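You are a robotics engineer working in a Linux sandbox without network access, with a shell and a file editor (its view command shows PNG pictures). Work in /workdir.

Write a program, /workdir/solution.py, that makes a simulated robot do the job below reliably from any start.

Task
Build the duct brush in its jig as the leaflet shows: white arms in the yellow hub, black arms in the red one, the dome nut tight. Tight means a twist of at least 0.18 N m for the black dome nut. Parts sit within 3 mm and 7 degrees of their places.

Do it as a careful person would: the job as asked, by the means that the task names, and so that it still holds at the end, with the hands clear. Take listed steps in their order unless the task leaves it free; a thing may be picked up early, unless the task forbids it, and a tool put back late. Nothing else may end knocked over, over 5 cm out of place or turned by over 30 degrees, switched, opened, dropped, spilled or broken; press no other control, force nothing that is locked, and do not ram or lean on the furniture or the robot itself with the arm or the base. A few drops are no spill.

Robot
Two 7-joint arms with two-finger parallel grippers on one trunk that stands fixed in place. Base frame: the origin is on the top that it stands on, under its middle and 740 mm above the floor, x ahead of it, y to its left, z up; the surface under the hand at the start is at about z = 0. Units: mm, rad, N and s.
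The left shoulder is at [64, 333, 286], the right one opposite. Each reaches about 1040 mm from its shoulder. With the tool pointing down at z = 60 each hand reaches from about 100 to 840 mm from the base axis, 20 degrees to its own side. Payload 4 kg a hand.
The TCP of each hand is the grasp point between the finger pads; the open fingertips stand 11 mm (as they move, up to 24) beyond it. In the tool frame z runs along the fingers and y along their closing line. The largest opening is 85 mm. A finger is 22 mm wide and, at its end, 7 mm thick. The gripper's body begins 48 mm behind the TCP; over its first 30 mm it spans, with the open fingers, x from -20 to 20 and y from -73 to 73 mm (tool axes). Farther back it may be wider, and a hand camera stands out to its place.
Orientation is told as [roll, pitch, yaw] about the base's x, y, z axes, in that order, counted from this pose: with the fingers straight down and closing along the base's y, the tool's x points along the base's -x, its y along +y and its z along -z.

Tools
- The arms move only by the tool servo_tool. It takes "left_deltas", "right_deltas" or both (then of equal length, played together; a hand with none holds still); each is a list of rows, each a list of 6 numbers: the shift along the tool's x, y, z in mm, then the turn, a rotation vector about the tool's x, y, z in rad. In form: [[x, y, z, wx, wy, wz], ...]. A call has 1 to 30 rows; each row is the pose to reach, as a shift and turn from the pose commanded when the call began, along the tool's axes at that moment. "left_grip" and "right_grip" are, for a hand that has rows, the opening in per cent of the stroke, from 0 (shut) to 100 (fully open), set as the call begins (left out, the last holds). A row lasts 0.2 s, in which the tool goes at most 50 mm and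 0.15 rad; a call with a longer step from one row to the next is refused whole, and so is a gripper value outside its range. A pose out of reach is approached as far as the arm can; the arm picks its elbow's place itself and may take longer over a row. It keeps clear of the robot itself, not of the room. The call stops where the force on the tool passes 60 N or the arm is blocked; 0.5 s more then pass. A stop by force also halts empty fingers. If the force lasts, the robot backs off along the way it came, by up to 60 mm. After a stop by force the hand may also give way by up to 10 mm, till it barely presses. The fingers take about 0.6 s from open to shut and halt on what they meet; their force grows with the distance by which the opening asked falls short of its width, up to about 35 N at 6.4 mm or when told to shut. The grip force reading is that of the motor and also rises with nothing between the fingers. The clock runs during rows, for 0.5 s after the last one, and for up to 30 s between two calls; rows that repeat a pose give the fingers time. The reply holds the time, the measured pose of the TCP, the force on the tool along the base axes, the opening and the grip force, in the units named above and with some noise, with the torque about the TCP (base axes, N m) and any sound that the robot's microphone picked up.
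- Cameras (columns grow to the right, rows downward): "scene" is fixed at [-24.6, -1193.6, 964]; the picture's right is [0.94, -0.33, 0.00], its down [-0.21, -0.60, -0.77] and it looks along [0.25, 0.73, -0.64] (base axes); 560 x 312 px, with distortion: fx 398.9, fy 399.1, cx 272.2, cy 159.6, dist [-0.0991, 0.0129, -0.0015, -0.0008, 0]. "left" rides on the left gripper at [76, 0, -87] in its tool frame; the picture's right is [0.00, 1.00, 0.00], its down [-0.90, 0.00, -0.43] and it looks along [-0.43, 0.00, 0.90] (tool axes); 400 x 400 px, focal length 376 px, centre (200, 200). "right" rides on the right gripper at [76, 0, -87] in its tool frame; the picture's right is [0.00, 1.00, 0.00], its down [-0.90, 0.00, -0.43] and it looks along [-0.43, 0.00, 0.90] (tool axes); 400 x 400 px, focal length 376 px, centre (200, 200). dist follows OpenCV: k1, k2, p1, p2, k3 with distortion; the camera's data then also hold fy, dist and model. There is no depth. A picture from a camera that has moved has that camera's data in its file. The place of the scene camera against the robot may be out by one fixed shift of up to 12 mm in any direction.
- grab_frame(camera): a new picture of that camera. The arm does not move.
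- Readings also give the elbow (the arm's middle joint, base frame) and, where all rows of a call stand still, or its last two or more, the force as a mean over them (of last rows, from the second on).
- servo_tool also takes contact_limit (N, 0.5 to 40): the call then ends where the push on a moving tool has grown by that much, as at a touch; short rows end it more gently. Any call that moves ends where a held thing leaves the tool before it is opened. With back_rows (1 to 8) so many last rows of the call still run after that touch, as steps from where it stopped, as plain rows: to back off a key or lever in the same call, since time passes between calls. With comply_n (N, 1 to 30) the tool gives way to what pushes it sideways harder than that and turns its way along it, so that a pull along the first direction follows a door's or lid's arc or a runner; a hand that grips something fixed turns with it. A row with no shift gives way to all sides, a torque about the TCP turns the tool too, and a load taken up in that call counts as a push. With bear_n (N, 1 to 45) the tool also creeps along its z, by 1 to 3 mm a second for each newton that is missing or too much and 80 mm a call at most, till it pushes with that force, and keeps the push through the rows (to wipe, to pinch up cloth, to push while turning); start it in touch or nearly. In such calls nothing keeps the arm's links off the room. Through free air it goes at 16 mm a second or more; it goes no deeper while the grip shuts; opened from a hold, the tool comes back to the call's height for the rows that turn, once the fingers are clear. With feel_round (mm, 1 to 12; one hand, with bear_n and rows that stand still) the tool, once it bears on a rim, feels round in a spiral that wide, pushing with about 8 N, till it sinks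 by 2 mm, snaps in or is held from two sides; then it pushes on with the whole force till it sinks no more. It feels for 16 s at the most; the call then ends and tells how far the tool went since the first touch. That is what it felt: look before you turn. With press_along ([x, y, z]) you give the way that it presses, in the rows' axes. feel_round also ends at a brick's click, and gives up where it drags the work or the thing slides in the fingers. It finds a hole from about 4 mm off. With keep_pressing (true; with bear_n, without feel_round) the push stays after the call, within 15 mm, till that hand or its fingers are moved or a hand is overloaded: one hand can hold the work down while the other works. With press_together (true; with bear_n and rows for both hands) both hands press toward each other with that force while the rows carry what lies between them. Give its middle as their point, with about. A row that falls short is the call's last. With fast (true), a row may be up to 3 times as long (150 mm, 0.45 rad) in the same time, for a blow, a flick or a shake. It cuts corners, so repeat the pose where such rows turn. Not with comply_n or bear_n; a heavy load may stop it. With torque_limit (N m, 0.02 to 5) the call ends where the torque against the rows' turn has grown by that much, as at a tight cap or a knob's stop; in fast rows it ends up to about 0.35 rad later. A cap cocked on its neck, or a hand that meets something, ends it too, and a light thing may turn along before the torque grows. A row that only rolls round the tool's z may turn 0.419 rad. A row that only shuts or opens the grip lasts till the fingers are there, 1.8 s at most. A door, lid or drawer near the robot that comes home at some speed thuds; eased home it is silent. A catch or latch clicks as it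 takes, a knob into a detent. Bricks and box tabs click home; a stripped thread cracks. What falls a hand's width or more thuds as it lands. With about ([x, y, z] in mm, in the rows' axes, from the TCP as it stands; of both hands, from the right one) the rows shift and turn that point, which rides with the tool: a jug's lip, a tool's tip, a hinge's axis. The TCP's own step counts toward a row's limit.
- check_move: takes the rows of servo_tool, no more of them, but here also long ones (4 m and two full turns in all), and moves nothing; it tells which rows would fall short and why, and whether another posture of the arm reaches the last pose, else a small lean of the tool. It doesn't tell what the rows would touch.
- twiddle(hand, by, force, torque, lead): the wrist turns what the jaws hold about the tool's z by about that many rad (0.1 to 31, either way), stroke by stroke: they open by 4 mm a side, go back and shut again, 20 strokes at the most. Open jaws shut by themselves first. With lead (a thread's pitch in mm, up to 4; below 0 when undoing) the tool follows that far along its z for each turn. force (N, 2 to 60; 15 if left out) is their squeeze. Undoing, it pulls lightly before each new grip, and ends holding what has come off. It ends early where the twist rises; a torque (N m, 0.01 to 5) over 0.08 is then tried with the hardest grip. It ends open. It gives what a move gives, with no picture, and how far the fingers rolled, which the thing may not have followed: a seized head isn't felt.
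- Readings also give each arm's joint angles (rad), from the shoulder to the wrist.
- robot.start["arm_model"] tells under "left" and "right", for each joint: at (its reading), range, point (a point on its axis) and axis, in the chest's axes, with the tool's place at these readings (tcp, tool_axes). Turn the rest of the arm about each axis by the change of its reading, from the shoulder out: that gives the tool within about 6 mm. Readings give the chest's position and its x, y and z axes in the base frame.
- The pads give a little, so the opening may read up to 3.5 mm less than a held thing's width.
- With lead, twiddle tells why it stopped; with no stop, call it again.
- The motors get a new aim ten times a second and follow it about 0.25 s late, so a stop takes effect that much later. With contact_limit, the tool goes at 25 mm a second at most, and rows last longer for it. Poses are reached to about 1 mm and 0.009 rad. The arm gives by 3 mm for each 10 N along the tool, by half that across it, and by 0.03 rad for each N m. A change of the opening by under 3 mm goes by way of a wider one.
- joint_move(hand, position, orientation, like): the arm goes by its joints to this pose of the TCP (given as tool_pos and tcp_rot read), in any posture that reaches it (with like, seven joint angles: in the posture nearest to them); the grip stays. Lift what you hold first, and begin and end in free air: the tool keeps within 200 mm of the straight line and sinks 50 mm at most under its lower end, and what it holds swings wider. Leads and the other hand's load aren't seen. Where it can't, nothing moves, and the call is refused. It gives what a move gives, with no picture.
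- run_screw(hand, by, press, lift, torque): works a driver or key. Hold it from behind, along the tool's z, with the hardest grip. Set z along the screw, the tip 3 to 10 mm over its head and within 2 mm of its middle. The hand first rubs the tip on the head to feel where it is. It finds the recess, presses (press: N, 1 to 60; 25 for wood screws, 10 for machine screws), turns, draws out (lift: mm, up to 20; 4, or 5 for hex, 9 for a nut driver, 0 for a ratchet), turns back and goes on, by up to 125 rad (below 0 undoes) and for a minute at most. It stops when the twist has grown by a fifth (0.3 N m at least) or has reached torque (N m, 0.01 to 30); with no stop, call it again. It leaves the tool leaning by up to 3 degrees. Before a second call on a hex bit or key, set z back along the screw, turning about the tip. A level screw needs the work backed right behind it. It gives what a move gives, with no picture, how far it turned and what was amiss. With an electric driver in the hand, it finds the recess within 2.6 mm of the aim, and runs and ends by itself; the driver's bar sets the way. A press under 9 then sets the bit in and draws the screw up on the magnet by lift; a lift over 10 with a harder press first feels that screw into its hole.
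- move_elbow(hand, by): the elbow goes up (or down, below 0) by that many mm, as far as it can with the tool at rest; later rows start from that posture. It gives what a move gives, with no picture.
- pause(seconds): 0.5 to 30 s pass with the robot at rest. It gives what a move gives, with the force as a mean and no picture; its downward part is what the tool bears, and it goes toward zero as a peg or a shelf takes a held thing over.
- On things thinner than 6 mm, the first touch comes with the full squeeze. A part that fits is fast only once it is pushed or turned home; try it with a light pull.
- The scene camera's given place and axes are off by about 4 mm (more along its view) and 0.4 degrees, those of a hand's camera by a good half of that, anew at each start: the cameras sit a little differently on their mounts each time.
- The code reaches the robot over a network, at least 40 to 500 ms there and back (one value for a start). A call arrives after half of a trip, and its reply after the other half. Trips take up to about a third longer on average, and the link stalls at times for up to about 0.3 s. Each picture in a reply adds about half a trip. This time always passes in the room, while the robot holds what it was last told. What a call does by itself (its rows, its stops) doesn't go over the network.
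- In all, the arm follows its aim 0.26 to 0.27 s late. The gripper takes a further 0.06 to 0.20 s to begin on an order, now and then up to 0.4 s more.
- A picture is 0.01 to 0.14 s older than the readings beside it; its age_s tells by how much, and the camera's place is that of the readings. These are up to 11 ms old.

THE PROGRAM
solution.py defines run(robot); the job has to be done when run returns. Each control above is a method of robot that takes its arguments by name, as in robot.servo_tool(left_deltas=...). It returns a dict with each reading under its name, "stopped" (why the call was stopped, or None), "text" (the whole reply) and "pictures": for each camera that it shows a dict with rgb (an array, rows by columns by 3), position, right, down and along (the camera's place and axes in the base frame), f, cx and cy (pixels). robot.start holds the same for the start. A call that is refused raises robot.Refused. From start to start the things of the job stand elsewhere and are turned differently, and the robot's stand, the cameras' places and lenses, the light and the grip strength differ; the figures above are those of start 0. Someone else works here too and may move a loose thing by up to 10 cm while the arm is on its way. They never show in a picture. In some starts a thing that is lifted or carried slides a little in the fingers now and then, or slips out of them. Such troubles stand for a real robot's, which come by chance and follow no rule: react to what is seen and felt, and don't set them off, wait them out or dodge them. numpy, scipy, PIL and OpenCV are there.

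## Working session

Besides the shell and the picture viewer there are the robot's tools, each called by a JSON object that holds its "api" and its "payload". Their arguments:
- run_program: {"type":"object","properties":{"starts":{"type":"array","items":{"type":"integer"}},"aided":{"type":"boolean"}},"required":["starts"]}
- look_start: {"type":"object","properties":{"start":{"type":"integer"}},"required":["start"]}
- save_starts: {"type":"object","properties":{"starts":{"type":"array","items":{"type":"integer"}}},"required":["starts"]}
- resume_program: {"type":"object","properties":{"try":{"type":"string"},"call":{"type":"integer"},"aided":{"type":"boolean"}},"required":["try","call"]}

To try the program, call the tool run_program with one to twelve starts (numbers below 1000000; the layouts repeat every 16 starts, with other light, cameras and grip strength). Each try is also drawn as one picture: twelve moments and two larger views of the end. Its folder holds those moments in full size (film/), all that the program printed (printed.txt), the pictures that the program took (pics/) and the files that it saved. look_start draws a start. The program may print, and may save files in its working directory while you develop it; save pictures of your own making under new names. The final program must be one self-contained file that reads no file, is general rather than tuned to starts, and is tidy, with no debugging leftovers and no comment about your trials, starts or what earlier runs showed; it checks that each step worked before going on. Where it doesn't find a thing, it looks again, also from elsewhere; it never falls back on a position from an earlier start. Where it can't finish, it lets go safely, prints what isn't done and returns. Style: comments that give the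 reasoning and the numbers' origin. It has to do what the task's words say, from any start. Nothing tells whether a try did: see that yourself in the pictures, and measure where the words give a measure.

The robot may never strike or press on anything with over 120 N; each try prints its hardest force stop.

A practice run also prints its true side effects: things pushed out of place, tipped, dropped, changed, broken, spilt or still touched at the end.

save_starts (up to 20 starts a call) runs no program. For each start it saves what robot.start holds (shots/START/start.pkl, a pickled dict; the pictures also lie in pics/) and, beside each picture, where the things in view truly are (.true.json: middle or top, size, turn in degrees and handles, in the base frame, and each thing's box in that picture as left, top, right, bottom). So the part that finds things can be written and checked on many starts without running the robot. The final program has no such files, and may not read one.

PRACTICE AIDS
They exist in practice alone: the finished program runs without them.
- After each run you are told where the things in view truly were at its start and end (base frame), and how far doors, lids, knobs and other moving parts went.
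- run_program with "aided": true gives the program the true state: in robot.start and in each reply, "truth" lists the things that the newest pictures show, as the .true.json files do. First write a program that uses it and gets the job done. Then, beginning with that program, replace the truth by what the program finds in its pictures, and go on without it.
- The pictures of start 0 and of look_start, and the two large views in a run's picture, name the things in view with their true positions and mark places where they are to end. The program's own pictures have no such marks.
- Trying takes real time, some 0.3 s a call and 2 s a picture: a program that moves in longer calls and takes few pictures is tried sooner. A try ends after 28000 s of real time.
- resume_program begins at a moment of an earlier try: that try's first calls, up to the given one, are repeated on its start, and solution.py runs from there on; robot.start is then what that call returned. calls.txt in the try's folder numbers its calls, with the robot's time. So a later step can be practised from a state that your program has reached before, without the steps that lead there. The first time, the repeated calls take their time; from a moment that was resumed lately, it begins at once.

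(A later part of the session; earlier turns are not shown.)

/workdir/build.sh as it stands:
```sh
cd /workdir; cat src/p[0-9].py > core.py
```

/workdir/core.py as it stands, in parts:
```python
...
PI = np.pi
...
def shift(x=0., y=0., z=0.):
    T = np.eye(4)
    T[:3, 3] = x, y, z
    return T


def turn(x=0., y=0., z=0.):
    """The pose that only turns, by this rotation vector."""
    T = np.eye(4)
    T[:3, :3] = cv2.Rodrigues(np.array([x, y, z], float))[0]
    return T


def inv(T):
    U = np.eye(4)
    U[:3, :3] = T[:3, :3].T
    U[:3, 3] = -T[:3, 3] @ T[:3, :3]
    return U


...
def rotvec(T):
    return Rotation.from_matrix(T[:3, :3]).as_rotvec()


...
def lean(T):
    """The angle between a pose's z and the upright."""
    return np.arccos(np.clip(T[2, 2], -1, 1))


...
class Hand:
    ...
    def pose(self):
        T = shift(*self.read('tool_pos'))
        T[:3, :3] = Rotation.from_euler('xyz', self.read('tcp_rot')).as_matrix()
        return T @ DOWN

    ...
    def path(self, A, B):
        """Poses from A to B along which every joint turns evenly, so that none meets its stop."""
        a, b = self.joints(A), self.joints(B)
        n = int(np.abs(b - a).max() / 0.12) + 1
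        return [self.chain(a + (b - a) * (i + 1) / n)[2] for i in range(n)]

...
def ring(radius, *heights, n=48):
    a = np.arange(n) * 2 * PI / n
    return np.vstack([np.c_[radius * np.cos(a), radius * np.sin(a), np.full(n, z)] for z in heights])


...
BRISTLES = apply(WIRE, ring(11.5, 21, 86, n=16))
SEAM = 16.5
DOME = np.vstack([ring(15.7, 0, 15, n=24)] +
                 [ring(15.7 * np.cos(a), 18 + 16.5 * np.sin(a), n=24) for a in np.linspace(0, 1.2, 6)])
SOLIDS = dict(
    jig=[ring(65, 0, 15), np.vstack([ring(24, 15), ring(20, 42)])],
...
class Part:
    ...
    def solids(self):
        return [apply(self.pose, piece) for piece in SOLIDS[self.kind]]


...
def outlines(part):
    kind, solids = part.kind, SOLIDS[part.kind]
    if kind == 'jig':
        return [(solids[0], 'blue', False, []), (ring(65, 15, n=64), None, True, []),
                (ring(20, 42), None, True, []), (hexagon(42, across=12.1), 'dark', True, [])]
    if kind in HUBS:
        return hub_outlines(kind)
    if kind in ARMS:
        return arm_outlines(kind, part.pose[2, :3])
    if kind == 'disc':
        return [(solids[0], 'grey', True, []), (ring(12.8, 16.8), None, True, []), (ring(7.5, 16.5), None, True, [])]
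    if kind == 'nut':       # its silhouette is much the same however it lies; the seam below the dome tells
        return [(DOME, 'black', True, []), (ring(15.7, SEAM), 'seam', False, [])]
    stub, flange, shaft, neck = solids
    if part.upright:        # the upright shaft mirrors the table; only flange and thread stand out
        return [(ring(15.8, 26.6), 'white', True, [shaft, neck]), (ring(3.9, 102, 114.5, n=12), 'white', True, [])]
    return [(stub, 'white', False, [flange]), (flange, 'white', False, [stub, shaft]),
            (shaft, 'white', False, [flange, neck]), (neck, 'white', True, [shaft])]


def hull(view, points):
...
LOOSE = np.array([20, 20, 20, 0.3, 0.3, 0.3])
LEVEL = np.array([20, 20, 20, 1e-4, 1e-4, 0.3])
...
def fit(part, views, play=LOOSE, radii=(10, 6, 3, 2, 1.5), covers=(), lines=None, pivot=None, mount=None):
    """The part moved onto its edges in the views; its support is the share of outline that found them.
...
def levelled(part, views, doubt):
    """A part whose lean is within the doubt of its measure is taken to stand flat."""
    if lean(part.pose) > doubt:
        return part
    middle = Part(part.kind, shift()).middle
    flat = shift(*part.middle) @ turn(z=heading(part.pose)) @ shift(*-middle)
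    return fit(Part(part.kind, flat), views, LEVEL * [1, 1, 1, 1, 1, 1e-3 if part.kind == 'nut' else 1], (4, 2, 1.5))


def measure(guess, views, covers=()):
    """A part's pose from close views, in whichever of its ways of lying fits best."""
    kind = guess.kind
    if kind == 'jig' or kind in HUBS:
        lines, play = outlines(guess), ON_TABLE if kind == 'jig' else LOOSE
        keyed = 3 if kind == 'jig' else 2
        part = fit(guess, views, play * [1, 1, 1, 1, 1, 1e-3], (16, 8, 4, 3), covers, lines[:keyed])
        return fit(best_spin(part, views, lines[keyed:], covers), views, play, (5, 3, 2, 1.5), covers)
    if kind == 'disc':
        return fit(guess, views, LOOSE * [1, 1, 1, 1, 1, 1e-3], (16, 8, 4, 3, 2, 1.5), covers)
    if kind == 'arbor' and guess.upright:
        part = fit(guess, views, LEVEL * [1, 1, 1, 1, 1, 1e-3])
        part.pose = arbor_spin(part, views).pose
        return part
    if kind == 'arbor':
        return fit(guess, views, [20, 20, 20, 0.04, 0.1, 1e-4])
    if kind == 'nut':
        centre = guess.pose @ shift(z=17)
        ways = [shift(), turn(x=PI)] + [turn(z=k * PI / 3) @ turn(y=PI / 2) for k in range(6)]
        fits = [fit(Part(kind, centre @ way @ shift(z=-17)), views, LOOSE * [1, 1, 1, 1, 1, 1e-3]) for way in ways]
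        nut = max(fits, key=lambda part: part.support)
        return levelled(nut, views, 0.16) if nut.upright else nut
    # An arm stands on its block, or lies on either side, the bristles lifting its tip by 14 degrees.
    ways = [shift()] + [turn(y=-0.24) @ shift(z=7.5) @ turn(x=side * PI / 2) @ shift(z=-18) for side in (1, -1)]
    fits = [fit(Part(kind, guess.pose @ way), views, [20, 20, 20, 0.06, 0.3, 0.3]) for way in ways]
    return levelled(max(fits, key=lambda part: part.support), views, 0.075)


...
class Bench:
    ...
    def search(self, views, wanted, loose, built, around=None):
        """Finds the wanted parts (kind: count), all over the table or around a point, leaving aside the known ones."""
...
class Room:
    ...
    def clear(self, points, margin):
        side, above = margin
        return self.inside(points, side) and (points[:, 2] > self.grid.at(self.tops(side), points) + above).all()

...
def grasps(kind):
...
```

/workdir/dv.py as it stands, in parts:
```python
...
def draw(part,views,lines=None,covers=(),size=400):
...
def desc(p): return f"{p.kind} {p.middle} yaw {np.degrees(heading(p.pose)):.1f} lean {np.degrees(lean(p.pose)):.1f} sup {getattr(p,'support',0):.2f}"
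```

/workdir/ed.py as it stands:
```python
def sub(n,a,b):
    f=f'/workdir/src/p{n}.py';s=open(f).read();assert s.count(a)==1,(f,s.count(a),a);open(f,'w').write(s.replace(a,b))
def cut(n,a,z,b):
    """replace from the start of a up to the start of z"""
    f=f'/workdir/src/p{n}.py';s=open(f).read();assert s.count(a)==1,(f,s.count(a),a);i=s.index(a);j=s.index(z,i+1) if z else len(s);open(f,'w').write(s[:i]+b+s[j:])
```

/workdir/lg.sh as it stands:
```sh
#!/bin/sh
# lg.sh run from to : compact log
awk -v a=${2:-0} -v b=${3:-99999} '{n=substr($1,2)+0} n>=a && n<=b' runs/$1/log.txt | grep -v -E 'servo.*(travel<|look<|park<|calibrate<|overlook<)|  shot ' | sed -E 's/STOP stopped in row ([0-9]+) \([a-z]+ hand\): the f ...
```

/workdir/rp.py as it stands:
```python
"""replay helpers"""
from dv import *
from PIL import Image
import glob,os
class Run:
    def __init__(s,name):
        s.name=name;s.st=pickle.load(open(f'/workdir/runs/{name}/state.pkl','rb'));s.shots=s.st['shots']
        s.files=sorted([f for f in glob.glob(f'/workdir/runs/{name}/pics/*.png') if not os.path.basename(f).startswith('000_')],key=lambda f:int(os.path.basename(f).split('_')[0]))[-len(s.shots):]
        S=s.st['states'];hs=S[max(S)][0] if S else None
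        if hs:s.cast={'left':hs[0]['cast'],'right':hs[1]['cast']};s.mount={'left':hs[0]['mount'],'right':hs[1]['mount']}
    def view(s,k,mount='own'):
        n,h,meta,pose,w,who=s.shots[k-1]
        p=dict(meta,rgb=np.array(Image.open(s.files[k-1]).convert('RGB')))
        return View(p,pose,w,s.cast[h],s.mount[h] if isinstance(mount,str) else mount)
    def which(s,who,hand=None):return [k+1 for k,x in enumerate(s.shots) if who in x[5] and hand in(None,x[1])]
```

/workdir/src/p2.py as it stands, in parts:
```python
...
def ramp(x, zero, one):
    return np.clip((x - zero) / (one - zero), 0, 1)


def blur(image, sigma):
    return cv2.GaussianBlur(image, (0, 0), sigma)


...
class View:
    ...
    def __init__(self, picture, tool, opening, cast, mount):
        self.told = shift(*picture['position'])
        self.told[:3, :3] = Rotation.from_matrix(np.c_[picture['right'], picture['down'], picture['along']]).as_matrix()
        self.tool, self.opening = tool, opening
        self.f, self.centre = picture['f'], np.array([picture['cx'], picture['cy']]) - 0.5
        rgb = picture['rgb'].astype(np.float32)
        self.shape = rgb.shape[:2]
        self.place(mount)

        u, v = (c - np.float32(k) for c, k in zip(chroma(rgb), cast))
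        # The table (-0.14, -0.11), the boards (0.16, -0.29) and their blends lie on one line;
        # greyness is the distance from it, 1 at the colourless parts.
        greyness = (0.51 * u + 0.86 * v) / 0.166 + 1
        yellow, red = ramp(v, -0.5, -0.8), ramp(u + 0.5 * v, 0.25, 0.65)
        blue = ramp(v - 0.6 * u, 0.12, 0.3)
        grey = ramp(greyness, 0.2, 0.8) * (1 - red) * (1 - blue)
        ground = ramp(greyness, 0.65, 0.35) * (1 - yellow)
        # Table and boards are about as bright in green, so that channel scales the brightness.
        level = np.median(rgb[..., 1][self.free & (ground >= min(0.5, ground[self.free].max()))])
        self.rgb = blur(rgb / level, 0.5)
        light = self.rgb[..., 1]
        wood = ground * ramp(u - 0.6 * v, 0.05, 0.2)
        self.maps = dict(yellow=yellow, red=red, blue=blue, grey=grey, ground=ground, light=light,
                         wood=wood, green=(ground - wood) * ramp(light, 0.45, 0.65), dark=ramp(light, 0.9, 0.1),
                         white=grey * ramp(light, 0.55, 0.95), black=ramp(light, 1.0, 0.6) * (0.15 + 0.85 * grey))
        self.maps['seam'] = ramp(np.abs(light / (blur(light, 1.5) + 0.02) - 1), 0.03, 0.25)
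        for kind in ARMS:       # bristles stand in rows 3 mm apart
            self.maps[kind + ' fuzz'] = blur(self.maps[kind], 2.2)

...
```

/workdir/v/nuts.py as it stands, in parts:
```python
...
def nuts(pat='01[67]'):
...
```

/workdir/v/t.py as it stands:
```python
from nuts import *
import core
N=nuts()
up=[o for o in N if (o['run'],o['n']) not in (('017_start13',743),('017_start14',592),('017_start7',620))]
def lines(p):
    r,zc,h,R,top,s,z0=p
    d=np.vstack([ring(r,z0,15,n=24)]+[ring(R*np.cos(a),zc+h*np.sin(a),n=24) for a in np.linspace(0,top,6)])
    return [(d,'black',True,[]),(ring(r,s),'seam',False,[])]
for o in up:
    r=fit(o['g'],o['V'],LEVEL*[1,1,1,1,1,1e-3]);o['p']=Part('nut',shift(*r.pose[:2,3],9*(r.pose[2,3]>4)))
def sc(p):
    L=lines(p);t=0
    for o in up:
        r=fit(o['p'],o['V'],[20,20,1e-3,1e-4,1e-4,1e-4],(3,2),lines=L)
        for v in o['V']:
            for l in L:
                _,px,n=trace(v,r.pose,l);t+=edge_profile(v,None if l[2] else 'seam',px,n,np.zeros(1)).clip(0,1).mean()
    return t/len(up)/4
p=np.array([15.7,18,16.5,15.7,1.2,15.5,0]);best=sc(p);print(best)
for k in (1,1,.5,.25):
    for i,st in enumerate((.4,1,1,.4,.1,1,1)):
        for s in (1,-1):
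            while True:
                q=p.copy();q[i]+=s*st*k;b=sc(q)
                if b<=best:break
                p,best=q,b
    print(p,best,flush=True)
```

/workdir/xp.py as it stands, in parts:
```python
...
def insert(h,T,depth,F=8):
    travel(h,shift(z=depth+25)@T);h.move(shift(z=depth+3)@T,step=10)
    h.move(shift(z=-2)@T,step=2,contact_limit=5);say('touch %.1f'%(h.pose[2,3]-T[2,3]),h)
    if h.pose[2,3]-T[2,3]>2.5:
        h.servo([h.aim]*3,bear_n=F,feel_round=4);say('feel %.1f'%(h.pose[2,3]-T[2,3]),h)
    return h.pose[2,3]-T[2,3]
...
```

```bash
cd /workdir && sed -i 's/t+=edge_profile(v,None if l\[2\] else .seam.,px,n,np.zeros(1)).clip(0,1).mean()/t+=edge_profile(v,None if l[2] else "seam",px,n,np.zeros(1)).clip(0,1).mean() if len(px) else 0/' v/t.py && OMP_NUM_THREADS=1 python v/t.py
```

```text
0.53877413
[15.3 17.  15.5 15.7  1.2 12.5  0. ] 0.6697862
[15.3 17.  16.5 15.7  1.1 12.5  0. ] 0.67716175
[15.3  17.   16.   15.7   1.25 12.5   0.  ] 0.67913514
[15.3  17.   16.   15.7   1.27 12.75  0.  ] 0.679845
```

```bash
cd /workdir && cat > v/t2.py <<'E'
from nuts import *
import core
N=nuts()
def lines(p):
    r,zc,h,R,top,s,z0=p
    d=np.vstack([ring(r,z0,15,n=24)]+[ring(R*np.cos(a),zc+h*np.sin(a),n=24) for a in np.linspace(0,top,6)])
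    return [(d,'black',True,[]),(ring(r,s),'seam',False,[])]
ims=[]
for i in (0,3,6,11):
  o=N[i]
  for s in (12.7,15.5):
    L=lines([15.3,17,16,15.7,1.25,s,0])
    if i==6:r=fit(measure(o['g'],o['V']),o['V'],lines=L)
    else:
        r=fit(o['g'],o['V'],LEVEL*[1,1,1,1,1,1e-3]);r=Part('nut',shift(*r.pose[:2,3],9*(r.pose[2,3]>4)))
        r=fit(r,o['V'],[20,20,1e-3,1e-4,1e-4,1e-4],(3,2),lines=L[:1])
    for v in o['V']:v.rgb=np.sqrt(v.rgb)*1.5
    ims+=draw(r,o['V'],L,size=340);print(desc(r))
    for v in o['V']:v.rgb=(v.rgb/1.5)**2
cv2.imwrite('v/a.png',np.vstack([np.hstack(ims[i:i+4]) for i in range(0,len(ims),4)]))
E
OMP_NUM_THREADS=1 python v/t2.py
```

```text
nut [428.68 240.46  25.69] yaw 0.0 lean 0.0 sup 0.84
nut [428.68 240.46  25.69] yaw 0.0 lean 0.0 sup 0.84
nut [103.42  41.56  16.69] yaw -0.0 lean 0.0 sup 0.86
nut [103.42  41.56  16.69] yaw -0.0 lean 0.0 sup 0.86
nut [453.6  571.49  15.03] yaw 125.9 lean 107.9 sup 0.71
nut [453.97 571.26  15.33] yaw 93.9 lean 95.9 sup 0.69
nut [409.02  32.96  16.69] yaw 0.0 lean 0.0 sup 0.95
nut [409.02  32.96  16.69] yaw 0.0 lean 0.0 sup 0.95
```

View /workdir/v/a.png

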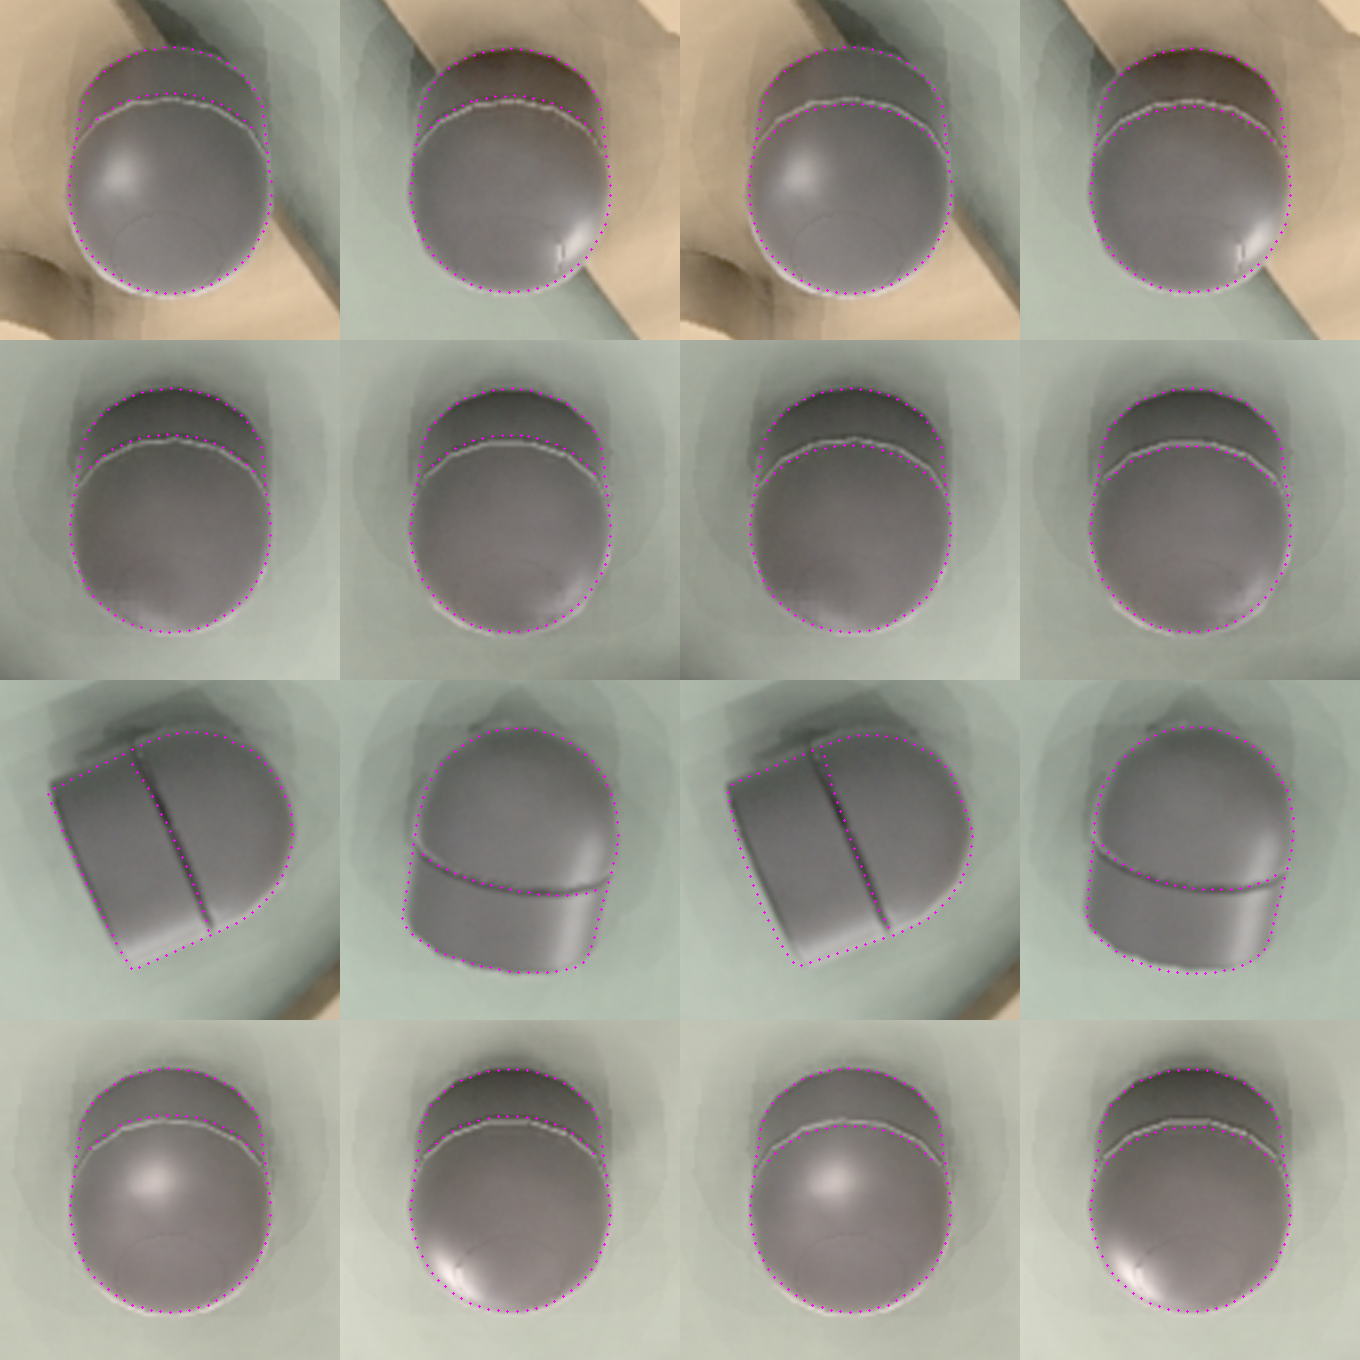

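```bash
cd /workdir && python - <<'E'
from ed import *
sub(2,"ramp(np.abs(light / (blur(light, 1.5) + 0.02) - 1), 0.03, 0.25)","ramp(np.abs(light - blur(light, 1.5)) / (blur(light, 1.5) + 0.02), 0.03, 0.2)")
E
sh build.sh; sed -i 's/p=np.array(\[15.7,18,16.5,15.7,1.2,15.5,0\])/p=np.array([15.4,17,16.,15.7,1.25,14,0])/' v/t.py; OMP_NUM_THREADS=1 python v/t.py
```

```text
0.70507
[15.4  17.   16.   15.7   1.25 14.    0.  ] 0.70507
[15.4  17.   16.   15.7   1.25 14.    0.  ] 0.70507
[15.4 17.  16.  15.7  1.2 14.   0. ] 0.70518756
[15.4  17.   16.   15.7   1.18 14.25  0.  ] 0.70644546
```

```bash
cd /workdir && python - <<'E'
from ed import *
cut(2,"SEAM = 16.5","SOLIDS = dict(","""DOME = np.vstack([ring(15.4, 0, 14, n=24)] +
                 [ring(15.7 * np.cos(a), 17 + 16 * np.sin(a), n=24) for a in np.linspace(0, 1.2, 6)])
""")
sub(3,"ring(15.7, SEAM)","ring(15.4, 14.2)")
cut(3,"""    if kind == 'nut':
        centre""","    # An arm stands on","""    if kind == 'nut':
        # It stands, or rests anywhere between its side and its crown. Unless it fits clearly better so, it stands.
        nut = fit(guess, views, LEVEL * [1, 1, 1, 1, 1, 1e-3], (16, 10, 6, 3, 2, 1.5), covers)
        ways = [shift(), turn(x=PI)] + [turn(z=k * PI / 4) @ turn(y=tilt) for k in range(8) for tilt in (1.7, 2.5)]
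        fits = [fit(Part(kind, shift(*guess.middle) @ way @ shift(z=-16)), views, LOOSE * [1, 1, 1, 1, 1, 1e-3], covers=covers)
                for way in ways]
        return max([nut] + [part for part in fits if part.solids()[0][:, 2].min() > -3],
                   key=lambda part: part.support + 0.1 * (part is nut))
""")
sub(3,"""    return fit(Part(part.kind, flat), views, LEVEL * [1, 1, 1, 1, 1, 1e-3 if part.kind == 'nut' else 1], (4, 2, 1.5))""",
"""    return fit(Part(part.kind, flat), views, LEVEL, (4, 2, 1.5))""")
E
sh build.sh; cat > v/t.py <<'E'
from nuts import *
import core
N=nuts();ims=[]
f0=core.fit;S=[]
def f(*a,**k):
    r=f0(*a,**k);S.append(r);return r
core.fit=f
for i,o in enumerate(N):
    S.clear();t=time.time();r=measure(o['g'],o['V'])
    print(o['run'],o['n'],o['lean'],desc(r),'%.1fs'%(time.time()-t),'| level %.2f'%S[0].support,[(round(np.degrees(lean(p.pose))),round(float(p.support),2),round(p.solids()[0][:,2].min())) for p in sorted(S[1:],key=lambda p:-p.support)[:4]])
    if i in(4,6,10):ims+=draw(r,o['V'])
cv2.imwrite('v/a.png',np.vstack([np.hstack(ims[i:i+2]) for i in range(0,len(ims),2)]))
E
OMP_NUM_THREADS=1 python v/t.py
```

```text
016_start4 669 0.0 nut [428.67 240.43  25.04] yaw 0.0 lean 0.0 sup 0.93 0.5s | level 0.93 [(1, 0.94, 9), (161, 0.69, 4), (164, 0.68, 3), (164, 0.64, 3)]
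017_start1 670 0.0 nut [253.77 511.87  16.  ] yaw 0.0 lean 0.0 sup 0.95 0.5s | level 0.95 [(0, 0.93, 0), (164, 0.66, -8), (164, 0.65, -8), (164, 0.64, -8)]
017_start1 690 0.0 nut [260.5  339.7   25.43] yaw -0.0 lean 0.0 sup 0.97 0.5s | level 0.97 [(0, 0.97, 9), (165, 0.64, 2), (164, 0.63, 2), (163, 0.63, 1)]
017_start13 725 44.5 nut [103.58  41.69  16.27] yaw -0.0 lean 0.0 sup 0.95 0.5s | level 0.95 [(6, 0.81, -1), (164, 0.65, -7), (165, 0.5, -9), (142, 0.43, -4)]
017_start13 743 10.5 nut [215.19  99.52  15.02] yaw -136.7 lean 146.1 sup 0.59 0.5s | level 0.35 [(146, 0.59, -2), (146, 0.56, -2), (148, 0.55, -2), (94, 0.37, 7)]
017_start14 578 46.7 nut [425.89 553.2   15.81] yaw 0.0 lean 0.0 sup 0.88 0.6s | level 0.88 [(7, 0.66, -1), (44, 0.61, -4), (47, 0.59, -5), (167, 0.58, -7)]
017_start14 592 104.2 nut [453.35 571.8   15.31] yaw 171.7 lean 101.2 sup 0.88 0.7s | level 0.21 [(101, 0.88, 0), (101, 0.88, -1), (74, 0.63, -2), (99, 0.5, -2)]
017_start2 686 0.0 nut [162.35 164.28  16.04] yaw -0.0 lean 0.0 sup 0.97 0.6s | level 0.97 [(0, 0.98, 0), (147, 0.47, -4), (142, 0.46, -4), (72, 0.45, -2)]
017_start3 554 0.0 nut [541.37 263.73  15.76] yaw 0.0 lean 0.0 sup 0.93 0.4s | level 0.93 [(0, 0.93, 0), (164, 0.75, -8), (165, 0.74, -8), (164, 0.74, -8)]
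017_start7 582 177.1 nut [433.83 454.87  15.93] yaw 0.0 lean 0.0 sup 0.95 0.5s | level 0.95 [(1, 0.95, 0), (164, 0.68, -8), (166, 0.66, -9), (164, 0.65, -8)]
017_start7 620 163.2 nut [419.92 219.36  25.85] yaw -0.3 lean 166.8 sup 0.82 0.5s | level 0.44 [(167, 0.82, 9), (167, 0.82, 9), (166, 0.81, 9), (167, 0.8, 9)]
017_start8 541 0.0 nut [409.04  32.97  15.97] yaw 0.0 lean 0.0 sup 0.90 0.5s | level 0.90 [(1, 0.91, 0), (142, 0.53, -6), (143, 0.53, -7), (71, 0.5, -3)]
017_start8 637 0.0 nut [440.91 179.53  25.02] yaw 0.0 lean 0.0 sup 0.88 0.4s | level 0.88 [(1, 0.91, 9), (162, 0.58, 4), (71, 0.53, 7), (159, 0.53, 4)]
017_start9 593 0.0 nut [609.89 254.22  15.8 ] yaw 0.0 lean 0.0 sup 0.93 0.5s | level 0.93 [(1, 0.93, 0), (164, 0.69, -8), (165, 0.65, -8), (164, 0.65, -8)]
```

```bash
cd /workdir && python - <<'E'
from ed import *
sub(3,"for tilt in (1.7, 2.5)]","for tilt in (0.5, 1.7, 2.5)]")
sub(3,"        # It stands, or rests anywhere between its side and its crown. Unless it fits clearly better so, it stands.\n",
"        # It may lean on an edge, or rest anywhere between its side and its crown; in doubt, it stands flat.\n")
E
sh build.sh; OMP_NUM_THREADS=1 python v/t.py | sed -n 4,6p; cat > v/t2.py <<'E'
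import sys;sys.path.insert(0,'/workdir')
from rp import *
import re
ims=[]
for f in sorted(glob.glob('runs/01[67]*/log.txt')):
    name=f.split('/')[1];R=Run(name);last=None
    for l in open(f):
        m=re.search(r'shot (\d+) ',l)
        if m:last=int(m[1])
        if 'fit check_hold' in l and ' nut ' in l:
            v=R.view(last);hold=inv(grasps('nut')[0].pose);p=Part('nut',v.tool@hold);pads=inv(hold)@shift(z=15)
            r=fit(p,[v],[4,.5,2,.01,.1,.006],(14,8,4,2,1.5),pivot=pads);r2=fit(p,[v],[4,.5,2,.01,.01,.006],(14,8,4,2,1.5),pivot=pads)
            for x in (r,r2):
                d=inv(v.tool)@x.pose;print(name,d[:3,3]-hold[:3,3],np.degrees(rotvec(d@inv(hold))),'%.2f'%x.support,end=' | ')
            print();v.rgb=np.sqrt(v.rgb)*1.5;ims+=draw(r,[v],size=330)
ims+=[ims[0]*0]*(-len(ims)%4)
cv2.imwrite('v/a.png',np.vstack([np.hstack(ims[i:i+4]) for i in range(0,len(ims),4)]))
E
python v/t2.py
```

```text
017_start13 725 44.5 nut [103.58  41.69  16.27] yaw -0.0 lean 0.0 sup 0.95 0.7s | level 0.95 [(1, 0.91, 0), (3, 0.87, -1), (3, 0.86, -1), (6, 0.82, -1)]
017_start13 743 10.5 nut [212.01  99.28  21.21] yaw 179.9 lean 19.8 sup 0.93 0.7s | level 0.35 [(20, 0.93, 1), (20, 0.92, 1), (20, 0.9, 1), (19, 0.88, 1)]
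017_start14 578 46.7 nut [425.89 553.2   15.81] yaw 0.0 lean 0.0 sup 0.88 0.7s | level 0.88 [(3, 0.71, 0), (14, 0.67, -2), (6, 0.67, -1), (20, 0.67, -3)]
016_start4 [ 0.79 -0.7  -3.17] [ 0.   -1.85 -0.01] 0.87 | 016_start4 [ 0.85 -0.68 -2.69] [ 0.02 -0.    0.  ] 0.80 | 
017_start1 [ 0.57 -0.59 -2.65] [ 0.04 -2.23 -0.  ] 0.89 | 017_start1 [ 0.53 -0.69 -2.05] [-0.04  0.02  0.  ] 0.85 | 
017_start13 [-1.94  0.11 -3.03] [ -0.2  -11.08  -0.  ] 0.74 | 017_start13 [ 1.98 -0.34 -3.26] [ 0.04 -0.16 -0.  ] 0.61 | 
017_start14 [ 0.14  0.9  -3.06] [ 0.16 -0.36  0.  ] 0.74 | 017_start14 [ 0.25  0.87 -3.07] [ 0.1   0.01 -0.  ] 0.77 | 
017_start2 [ 0.68  0.86 -1.47] [ 0.02  0.   -0.  ] 0.85 | 017_start2 [ 0.61  0.85 -1.4 ] [ 0.03 -0.01  0.  ] 0.85 | 
017_start3 [2.37 0.41 1.92] [-0.1   0.02  0.  ] 0.91 | 017_start3 [2.34 0.41 1.94] [-0.11 -0.    0.  ] 0.89 | 
017_start7 [-1.84 -0.11  0.23] [ 0.13 -8.27  0.  ] 0.31 | 017_start7 [ 1.68  0.39 -0.21] [-0.01 -0.03 -0.  ] 0.27 | 
017_start7 [ 2.07 -0.42 -1.58] [ 0.16 -2.37  0.  ] 0.89 | 017_start7 [ 2.32 -0.24 -1.09] [ 0.1  -0.03  0.  ] 0.81 | 
017_start8 [ 1.23 -0.29 -2.29] [ 0.02 -1.22 -0.01] 0.93 | 017_start8 [ 1.5  -0.23 -2.26] [-0.05 -0.2  -0.  ] 0.85 | 
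017_start9 [ 1.71 -0.8  -1.78] [-0.07  0.28  0.  ] 0.90 | 017_start9 [ 1.66 -0.8  -1.79] [-0.05  0.06  0.  ] 0.89 | 
```

View /workdir/v/a.png

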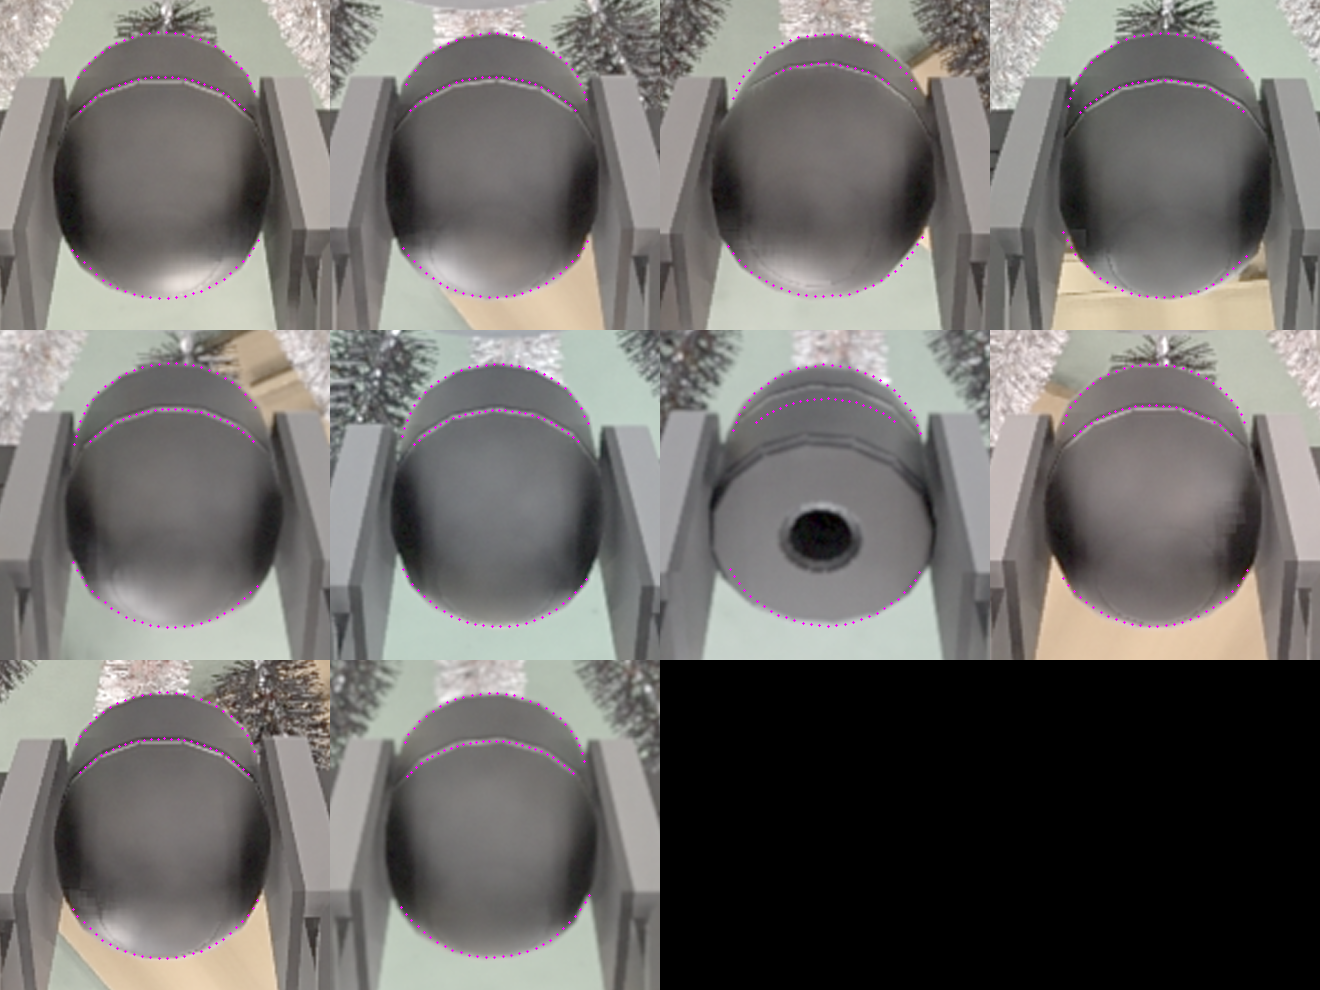

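```bash
cd /workdir && W=260 ./lg.sh 017_start12 225 275; grep -A12 "HAND OVER" runs/01[67]*/log.txt | grep -E "close_on<hand_over|TROUBLE|check_hold" | sed -E 's/STOP stopped.*asked/TOUCH/' | cut -c1-190
```

```text
[225 570] servo r 2 [ 356.1 -122.2 92.2] F [-0.7 -0.7 0.8] w 12.0 {'contact_limit': 6} TOUCH seat
[225 570] seated [-0.6 2.4 1.8] turn -0.1
[226 571] servo r 1 [ 356.1 -122.2 92.2] F [0.3 0. 0.6] w 20.6 {'right_grip': 24.7} grip<let_go
[227 573] servo r 4 [ 355.4 -121.6 122.5] F [-0.4 -0.8 0.3] w 20.6 let_go
[231 582] fit follow<inspect yellow [ 357.3 -160.5 61.1] yaw -90.1 lean 0.0 sup 0.92 moved [0.3 0.1 0. ] | TRUE yaw 90.0 tilt 0 d [ 1.3 -0.5 0.1]
[231 582] fit inspect white [357. -85.9 65.4] yaw 90.0 lean 0.0 sup 1.00 moved [-0.3 -0.4 -0.5] | TRUE yaw 90.0 tilt 0 d [ 1. -1.9 -0.6]
[231 582] STEP add ['white'] cpu 42
[235 591] search {'black': 1} ['black[ 317. -389.]0.83']
[235 591] measure black [ 318.1 -391. 23. ] yaw 99.6 lean 0.0 sup 0.65 moved [ 1.1 -2.3 -0.7] | TRUE yaw 100.0 tilt 0 d [ 1.1 -1. -1. ]
[235 591] SET ASIDE black [ 318.1 -391. 23. ] yaw 99.6 lean 0.0 sup 0.00
[236 598] servo r 15 [ 327.9 -450.5 92.8] F [-0.5 -0.2 0.4] w 29.7 {'right_grip': 35.3} drive<reach_for<pick
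[237 598] fit reach_for<pick black [ 317.5 -390.9 23. ] yaw 100.1 lean 0.0 sup 0.62 moved [-0.6 0.1 0. ] | TRUE yaw 100.0 tilt 0 d [ 0.5 -0.9 -1. ]
[237 598] close_on right black cost 0.3 slack 0.36 tilt 17
[238 601] servo r 10 [ 325.2 -437.2 49.2] F [0.2 0.5 0. ] w 29.7 {'contact_limit': 5} close_on<reach_for<pick
[239 603] servo r 1 [ 325.4 -437. 50.4] F [ 0.3 -0.2 0.9] w 11.9 {'right_grip': 0.0} grip<close_on<reach_for
[240 605] servo r 4 [ 325.2 -436.7 75. ] F [0.4 0.3 0.4] w 11.9 pick<set_aside
[242 612] servo r 9 [ 396.8 -540.1 50.3] F [-0.2 -0.9 1.3] w 11.9 {'contact_limit': 4} TOUCH put_down<set_aside<make_room
[243 613] servo r 1 [ 396.9 -540.1 50.2] F [-0.4 0.3 -0.4] w 28.4 {'right_grip': 32.9} grip<let_go<put_down
[244 615] servo r 5 [ 389.9 -551.6 93.3] F [ 1. -0.4 0.8] w 28.4 let_go<put_down<set_aside
[252 634] search {'white': 1} ['white[174. 184.]0.88']
[252 634] measure white [173.5 181.3 16.1] yaw -165.3 lean 90.2 sup 0.87 moved [-0.4 -2.4 1.3] | TRUE yaw -165.0 tilt 90 d [ 2.5 -0.7 0.1]
[254 641] servo r 15 [166.5 182.4 81.3] F [-0.4 -0.3 -0.1] w 42.5 {'right_grip': 49.4} drive<reach_for<pick
[255 641] fit reach_for<pick white [173.4 181.5 16.1] yaw -165.6 lean 90.2 sup 0.63 moved [-0.1 0.3 0. ] | TRUE yaw -165.0 tilt 90 d [ 2.4 -0.5 0.1]
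[255 641] close_on right white cost 1.0 slack 0.71 tilt 13
[256 645] servo r 10 [156.5 180.4 37.3] F [ 0.6 -0.4 -0.2] w 42.5 {'contact_limit': 5} close_on<reach_for<pick
[257 647] servo r 1 [156.8 180.3 37.5] F [-0.6 -0.3 -0.3] w 24.5 {'right_grip': 0.0} grip<close_on<reach_for
[258 649] servo r 4 [156.3 180.2 62.9] F [-0.2 0.2 0.6] w 24.0 pick
[258 649] HAND OVER
[261 660] close_on left white cost 0.0 slack 0.65 tilt 52
[262 665] servo l 15 [464. 106.7 92.2] F [ 0.3 0.8 -0.7] w 30.4 {'contact_limit': 5} TOUCH close_on<hand_over
[263 667] servo l 5 [497.6 147.9 133.4] F [-0.3 0.5 0.6] w 30.4 close_on<hand_over
[263 667] TROUBLE the fingers met something 4 mm short of the white arm close_on<hand_over
[263 667] TROUBLE there is no free spot for the white arm put_down<recover
[263 667] TROUBLE there is no free spot for the white arm put_down<recover
[263 667] TROUBLE there is no free spot for the white arm put_down<recover
[263 667] TROUBLE there is no free spot for the white arm put_down<recover
[263 667] TROUBLE there is no free spot for the white arm put_down<recover
[263 667] TROUBLE there is no free spot for the white arm put_down<recover
[263 667] TROUBLE there is no free spot for the white arm put_down<recover
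[263 667] TROUBLE 8 tries did not get past this build<run<run
[263 667] TROUBLE there is no free spot for the white arm put_down<withdraw<run
[264 669] servo r 23 [397.8 98.2 77.8] F [ 0.2 -0.8 0.8] w 24.0 {'contact_limit': 4} TOUCH withdraw<run<run
[265 671] servo r 1 [397.6 98.3 77.7] F [0.3 0.2 0.3] w 39.8 {'right_grip': 47.1} grip<let_go<withdraw
[266 673] servo r 8 [398.7 47.6 126.8] F [ 0. 0.6 -1.3] w 39.8 let_go<withdraw<run
runs/016_start1/log.txt-[180 400]    servo l 14 [262.1 -77.  130.9] F [ 0.2  1.  -0.2] w 30.5 J3 -0.38 el 261 {'contact_limit': 5}   close_on<hand_over<take
runs/016_start1/log.txt-[181 401]    servo l 1 [262.4 -76.9 131.2] F [0.  0.2 0.5] w 12.0 J3 -0.38 el 259 {'left_grip': 0.0}   grip<close_on<hand_over
runs/016_start4/log.txt-[151 340]    servo r 14 [404.5 -41.1 125.2] F [ 0.4  0.2 -0.2] w 30.2 J3 0.06 el -287 {'contact_limit': 5}   close_on<hand_over<take
runs/016_start4/log.txt-[152 341]    servo r 1 [404.5 -41.3 125.3] F [ 0.  -0.1  0.6] w 12.0 J3 0.06 el -284 {'right_grip': 0.0}   grip<close_on<hand_over
runs/016_start4/log.txt-[349 782]    servo r 14 [438.9 -51.6 119.8] F [-0.1  0.3  0.1] w 30.6 J3 0.02 el -273 {'contact_limit': 5}   close_on<hand_over<take
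runs/016_start4/log.txt-[350 783]    servo r 1 [438.7 -51.6 119.7] F [0.8 0.2 0.4] w 12.5 J3 0.02 el -273 {'right_grip': 0.0}   grip<close_on<hand_over
runs/016_start8/log.txt-[251 613]    servo r 15 [369.6  59.9  88.8] F [ 0.5 -0.7 -0.3] w 30.6 J3 -0.26 el -262 {'contact_limit': 5}   close_on<hand_over<take
runs/016_start8/log.txt-[252 614]    servo r 1 [369.8  59.5  88.5] F [ 0.1 -1.4 -0.4] w 11.9 J3 -0.26 el -262 {'right_grip': 0.0}   grip<close_on<hand_over
runs/017_start0/log.txt-[190 372]    servo l 15 [338.5  23.2 112.7] F [ 0.5 -0.8  0.6] w 29.9 J3 0.22 el 228 {'contact_limit': 5}   close_on<hand_over<take
runs/017_start0/log.txt-[191 373]    servo l 1 [337.1  26.3 114.1] F [ 0.4  0.3 -0.6] w 29.9 J3 0.22 el 232 {'contact_limit': 5}   close_on<hand_over<take
runs/017_start0/log.txt-[192 374]    servo l 1 [337.3  26.1 114.2] F [ 1.6 -0.7  1.9] w 11.9 J3 0.22 el 232 {'left_grip': 0.0}   grip<close_on<hand_over
runs/017_start1/log.txt-[243 552]    servo l 14 [263.  -72.7 129.6] F [ 0.3 -0.5  0.5] w 30.4 J3 -0.34 el 258 {'contact_limit': 5}   close_on<hand_over<take
runs/017_start1/log.txt-[244 554]    servo l 1 [263.  -72.6 130.8] F [-0.3  0.   0.7] w 12.6 J3 -0.34 el 256 {'left_grip': 0.0}   grip<close_on<hand_over
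runs/017_start12/log.txt-[262 665]    servo l 15 [464.  106.7  92.2] F [ 0.3  0.8 -0.7] w 30.4 J3 -0.11 el 332 {'contact_limit': 5} TOUCH; the commanded pose now lies on the row's line, as f
runs/017_start12/log.txt-[263 667]    servo l 5 [497.6 147.9 133.4] F [-0.3  0.5  0.6] w 30.4 J3 -0.09 el 359    close_on<hand_over<take
runs/017_start12/log.txt-[263 667] TROUBLE the fingers met something 4 mm short of the white arm close_on<hand_over<take
runs/017_start12/log.txt-[263 667] TROUBLE there is no free spot for the white arm put_down<recover<build
runs/017_start12/log.txt-[263 667] TROUBLE there is no free spot for the white arm put_down<recover<build
runs/017_start12/log.txt-[263 667] TROUBLE there is no free spot for the white arm put_down<recover<build
runs/017_start12/log.txt-[263 667] TROUBLE there is no free spot for the white arm put_down<recover<build
runs/017_start12/log.txt-[263 667] TROUBLE there is no free spot for the white arm put_down<recover<build
runs/017_start12/log.txt-[263 667] TROUBLE there is no free spot for the white arm put_down<recover<build
runs/017_start13/log.txt-[365 838]    servo l 14 [340.1  27.1 112.4] F [ 0.8  0.  -0.4] w 30.9 J3 0.06 el 259 {'contact_limit': 5}   close_on<hand_over<take
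runs/017_start13/log.txt-[366 840]    servo l 1 [340.2  27.3 112.6] F [ 0.2 -0.3  1. ] w 12.4 J3 0.06 el 259 {'left_grip': 0.0}   grip<close_on<hand_over
runs/017_start13/log.txt-[541 1270]    servo l 14 [340.6  26.  112.7] F [-0.2  0.3  0.5] w 29.7 J3 0.01 el 265 {'contact_limit': 5}   close_on<hand_over<take
runs/017_start13/log.txt-[542 1272]    servo l 1 [340.6  26.  113.2] F [-0.2 -0.6  0.3] w 12.5 J3 0.01 el 265 {'left_grip': 0.0}   grip<close_on<hand_over
runs/017_start13/log.txt-[587 1385]    servo l 15 [460.3 117.   88.2] F [0.1 1.1 0.1] w 30.1 J3 -0.13 el 352 {'contact_limit': 5}   close_on<hand_over<take
runs/017_start13/log.txt-[588 1386]    servo l 1 [460.7 116.8  88.8] F [ 0.6 -1.3  2. ] w 12.2 J3 -0.13 el 352 {'left_grip': 0.0}   grip<close_on<hand_over
runs/017_start13/log.txt-[593 1402]   fit check_hold<line_up<add black [ 341.8 -117.6  165. ] yaw 80.3 lean 0.0 sup 0.76 moved [ 0.1 -0.2 -0.1]  | TRUE yaw 80.0 tilt 0 d [-0.2  0.4 -0. ]
runs/017_start13/log.txt-[681 1593]    servo l 14 [259.9 145.9 134.3] F [ 0.1 -0.1 -1.5] w 29.6 J3 0.17 el 307 {'contact_limit': 5}   close_on<hand_over<take
runs/017_start13/log.txt-[682 1594]    servo l 1 [260.  145.4 134.4] F [-0.4 -1.1  0.9] w 13.2 J3 0.17 el 307 {'left_grip': 0.0}   grip<close_on<hand_over
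runs/017_start13/log.txt-[688 1609]   fit check_hold<line_up<add black [ 328.3 -198.7  164.8] yaw -41.0 lean 0.0 sup 0.58 moved [ 0.6 -0.5 -0.2]  | TRUE yaw -41.0 tilt 1 d [-0.7  1.3 -0.2]
runs/017_start14/log.txt-[603 1351]    servo r 15 [ 319.9 -123.7  107. ] F [ 0.1 -0.8  0. ] w 49.0 J3 0.33 el -290 {'contact_limit': 5}   close_on<hand_over<take
runs/017_start14/log.txt-[604 1353]    servo r 1 [ 320.  -122.6  108.5] F [1.  1.9 3.1] w 31.4 J3 0.33 el -288 {'right_grip': 0.0}   grip<close_on<hand_over
runs/017_start5/log.txt-[106 245]    servo r 14 [ 265.2 -224.7  134.1] F [0.1 0.3 0.3] w 30.4 J3 0.54 el -320 {'contact_limit': 5}   close_on<hand_over<take
runs/017_start5/log.txt-[107 246]    servo r 1 [ 265.2 -224.7  134.2] F [0.2 0.3 0.4] w 11.8 J3 0.54 el -320 {'right_grip': 0.0}   grip<close_on<hand_over
runs/017_start6/log.txt-[465 1130]    servo r 15 [ 261.3 -227.7  133.5] F [ 0.3 -0.8 -0.4] w 30.3 J3 0.63 el -333 {'contact_limit': 5}   close_on<hand_over<take
runs/017_start6/log.txt-[466 1131]    servo r 1 [ 262.7 -225.9  132.5] F [-0.1  0.  -0.5] w 30.3 J3 0.63 el -331 {'contact_limit': 5}   close_on<hand_over<take
runs/017_start6/log.txt-[467 1132]    servo r 1 [ 262.7 -225.9  132.6] F [-0.2  0.6  0.4] w 13.1 J3 0.63 el -334 {'right_grip': 0.0}   grip<close_on<hand_over
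runs/017_start7/log.txt-[445 945]    servo r 15 [ 343.9 -209.8  126.5] F [ 0.3 -0.1 -1.1] w 30.6 J3 0.72 el -339 {'contact_limit': 5}   close_on<hand_over<take
runs/017_start7/log.txt-[446 947]    servo r 1 [ 344.6 -209.7  126.7] F [-0.2  0.   1.2] w 11.9 J3 0.72 el -338 {'right_grip': 0.0}   grip<close_on<hand_over
runs/017_start7/log.txt-[592 1276]    servo r 15 [ 310.  -234.   228.9] F [ 0.3 -0.3 -0.1] w 49.6 J3 0.29 el -512 {'contact_limit': 5}   close_on<hand_over<take
runs/017_start7/log.txt-[593 1278]    servo r 1 [ 310.  -234.2  228.9] F [1.  0.8 0.4] w 31.9 J3 0.29 el -512 {'right_grip': 0.0}   grip<close_on<hand_over
runs/017_start7/log.txt-[630 1406]    servo l 15 [ 403.5 -165.1  173.3] F [-0.1  0.6  0.1] w 48.3 J3 -0.16 el 218 {'contact_limit': 5}   close_on<hand_over<take
runs/017_start7/log.txt-[631 1407]    servo l 1 [ 403.7 -165.1  173.8] F [0.1 0.4 1. ] w 31.9 J3 -0.16 el 218 {'left_grip': 0.0}   grip<close_on<hand_over
runs/017_start8/log.txt-[592 1418]    servo l 14 [443.3 148.  110. ] F [ 0.3 -0.7  0.1] w 30.1 J3 0.13 el 352 {'contact_limit': 5}   close_on<hand_over<take
runs/017_start8/log.txt-[593 1420]    servo l 1 [443.1 148.1 110.2] F [ 0.   1.7 -0.1] w 12.3 J3 0.13 el 350 {'left_grip': 0.0}   grip<close_on<hand_over
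runs/017_start9/log.txt-[196 458]    servo l 15 [264.9 -72.5 133.8] F [1.1 0.7 0.5] w 30.1 J3 0.04 el 200 {'contact_limit': 5}   close_on<hand_over<take
runs/017_start9/log.txt-[197 459]    servo l 1 [265.  -72.6 134.2] F [-0.4 -0.8  0.2] w 11.9 J3 0.04 el 200 {'left_grip': 0.0}   grip<close_on<hand_over
runs/017_start9/log.txt-[365 861]    servo r 14 [ 454.3 -121.2  136.3] F [-1.1  0.4  0.1] w 30.5 J3 0.58 el -232 {'contact_limit': 5}   close_on<hand_over<take
runs/017_start9/log.txt-[366 862]    servo r 1 [ 454.2 -121.3  136.3] F [-0.6  0.2 -0.2] w 12.4 J3 0.58 el -229 {'right_grip': 0.0}   grip<close_on<hand_over
```

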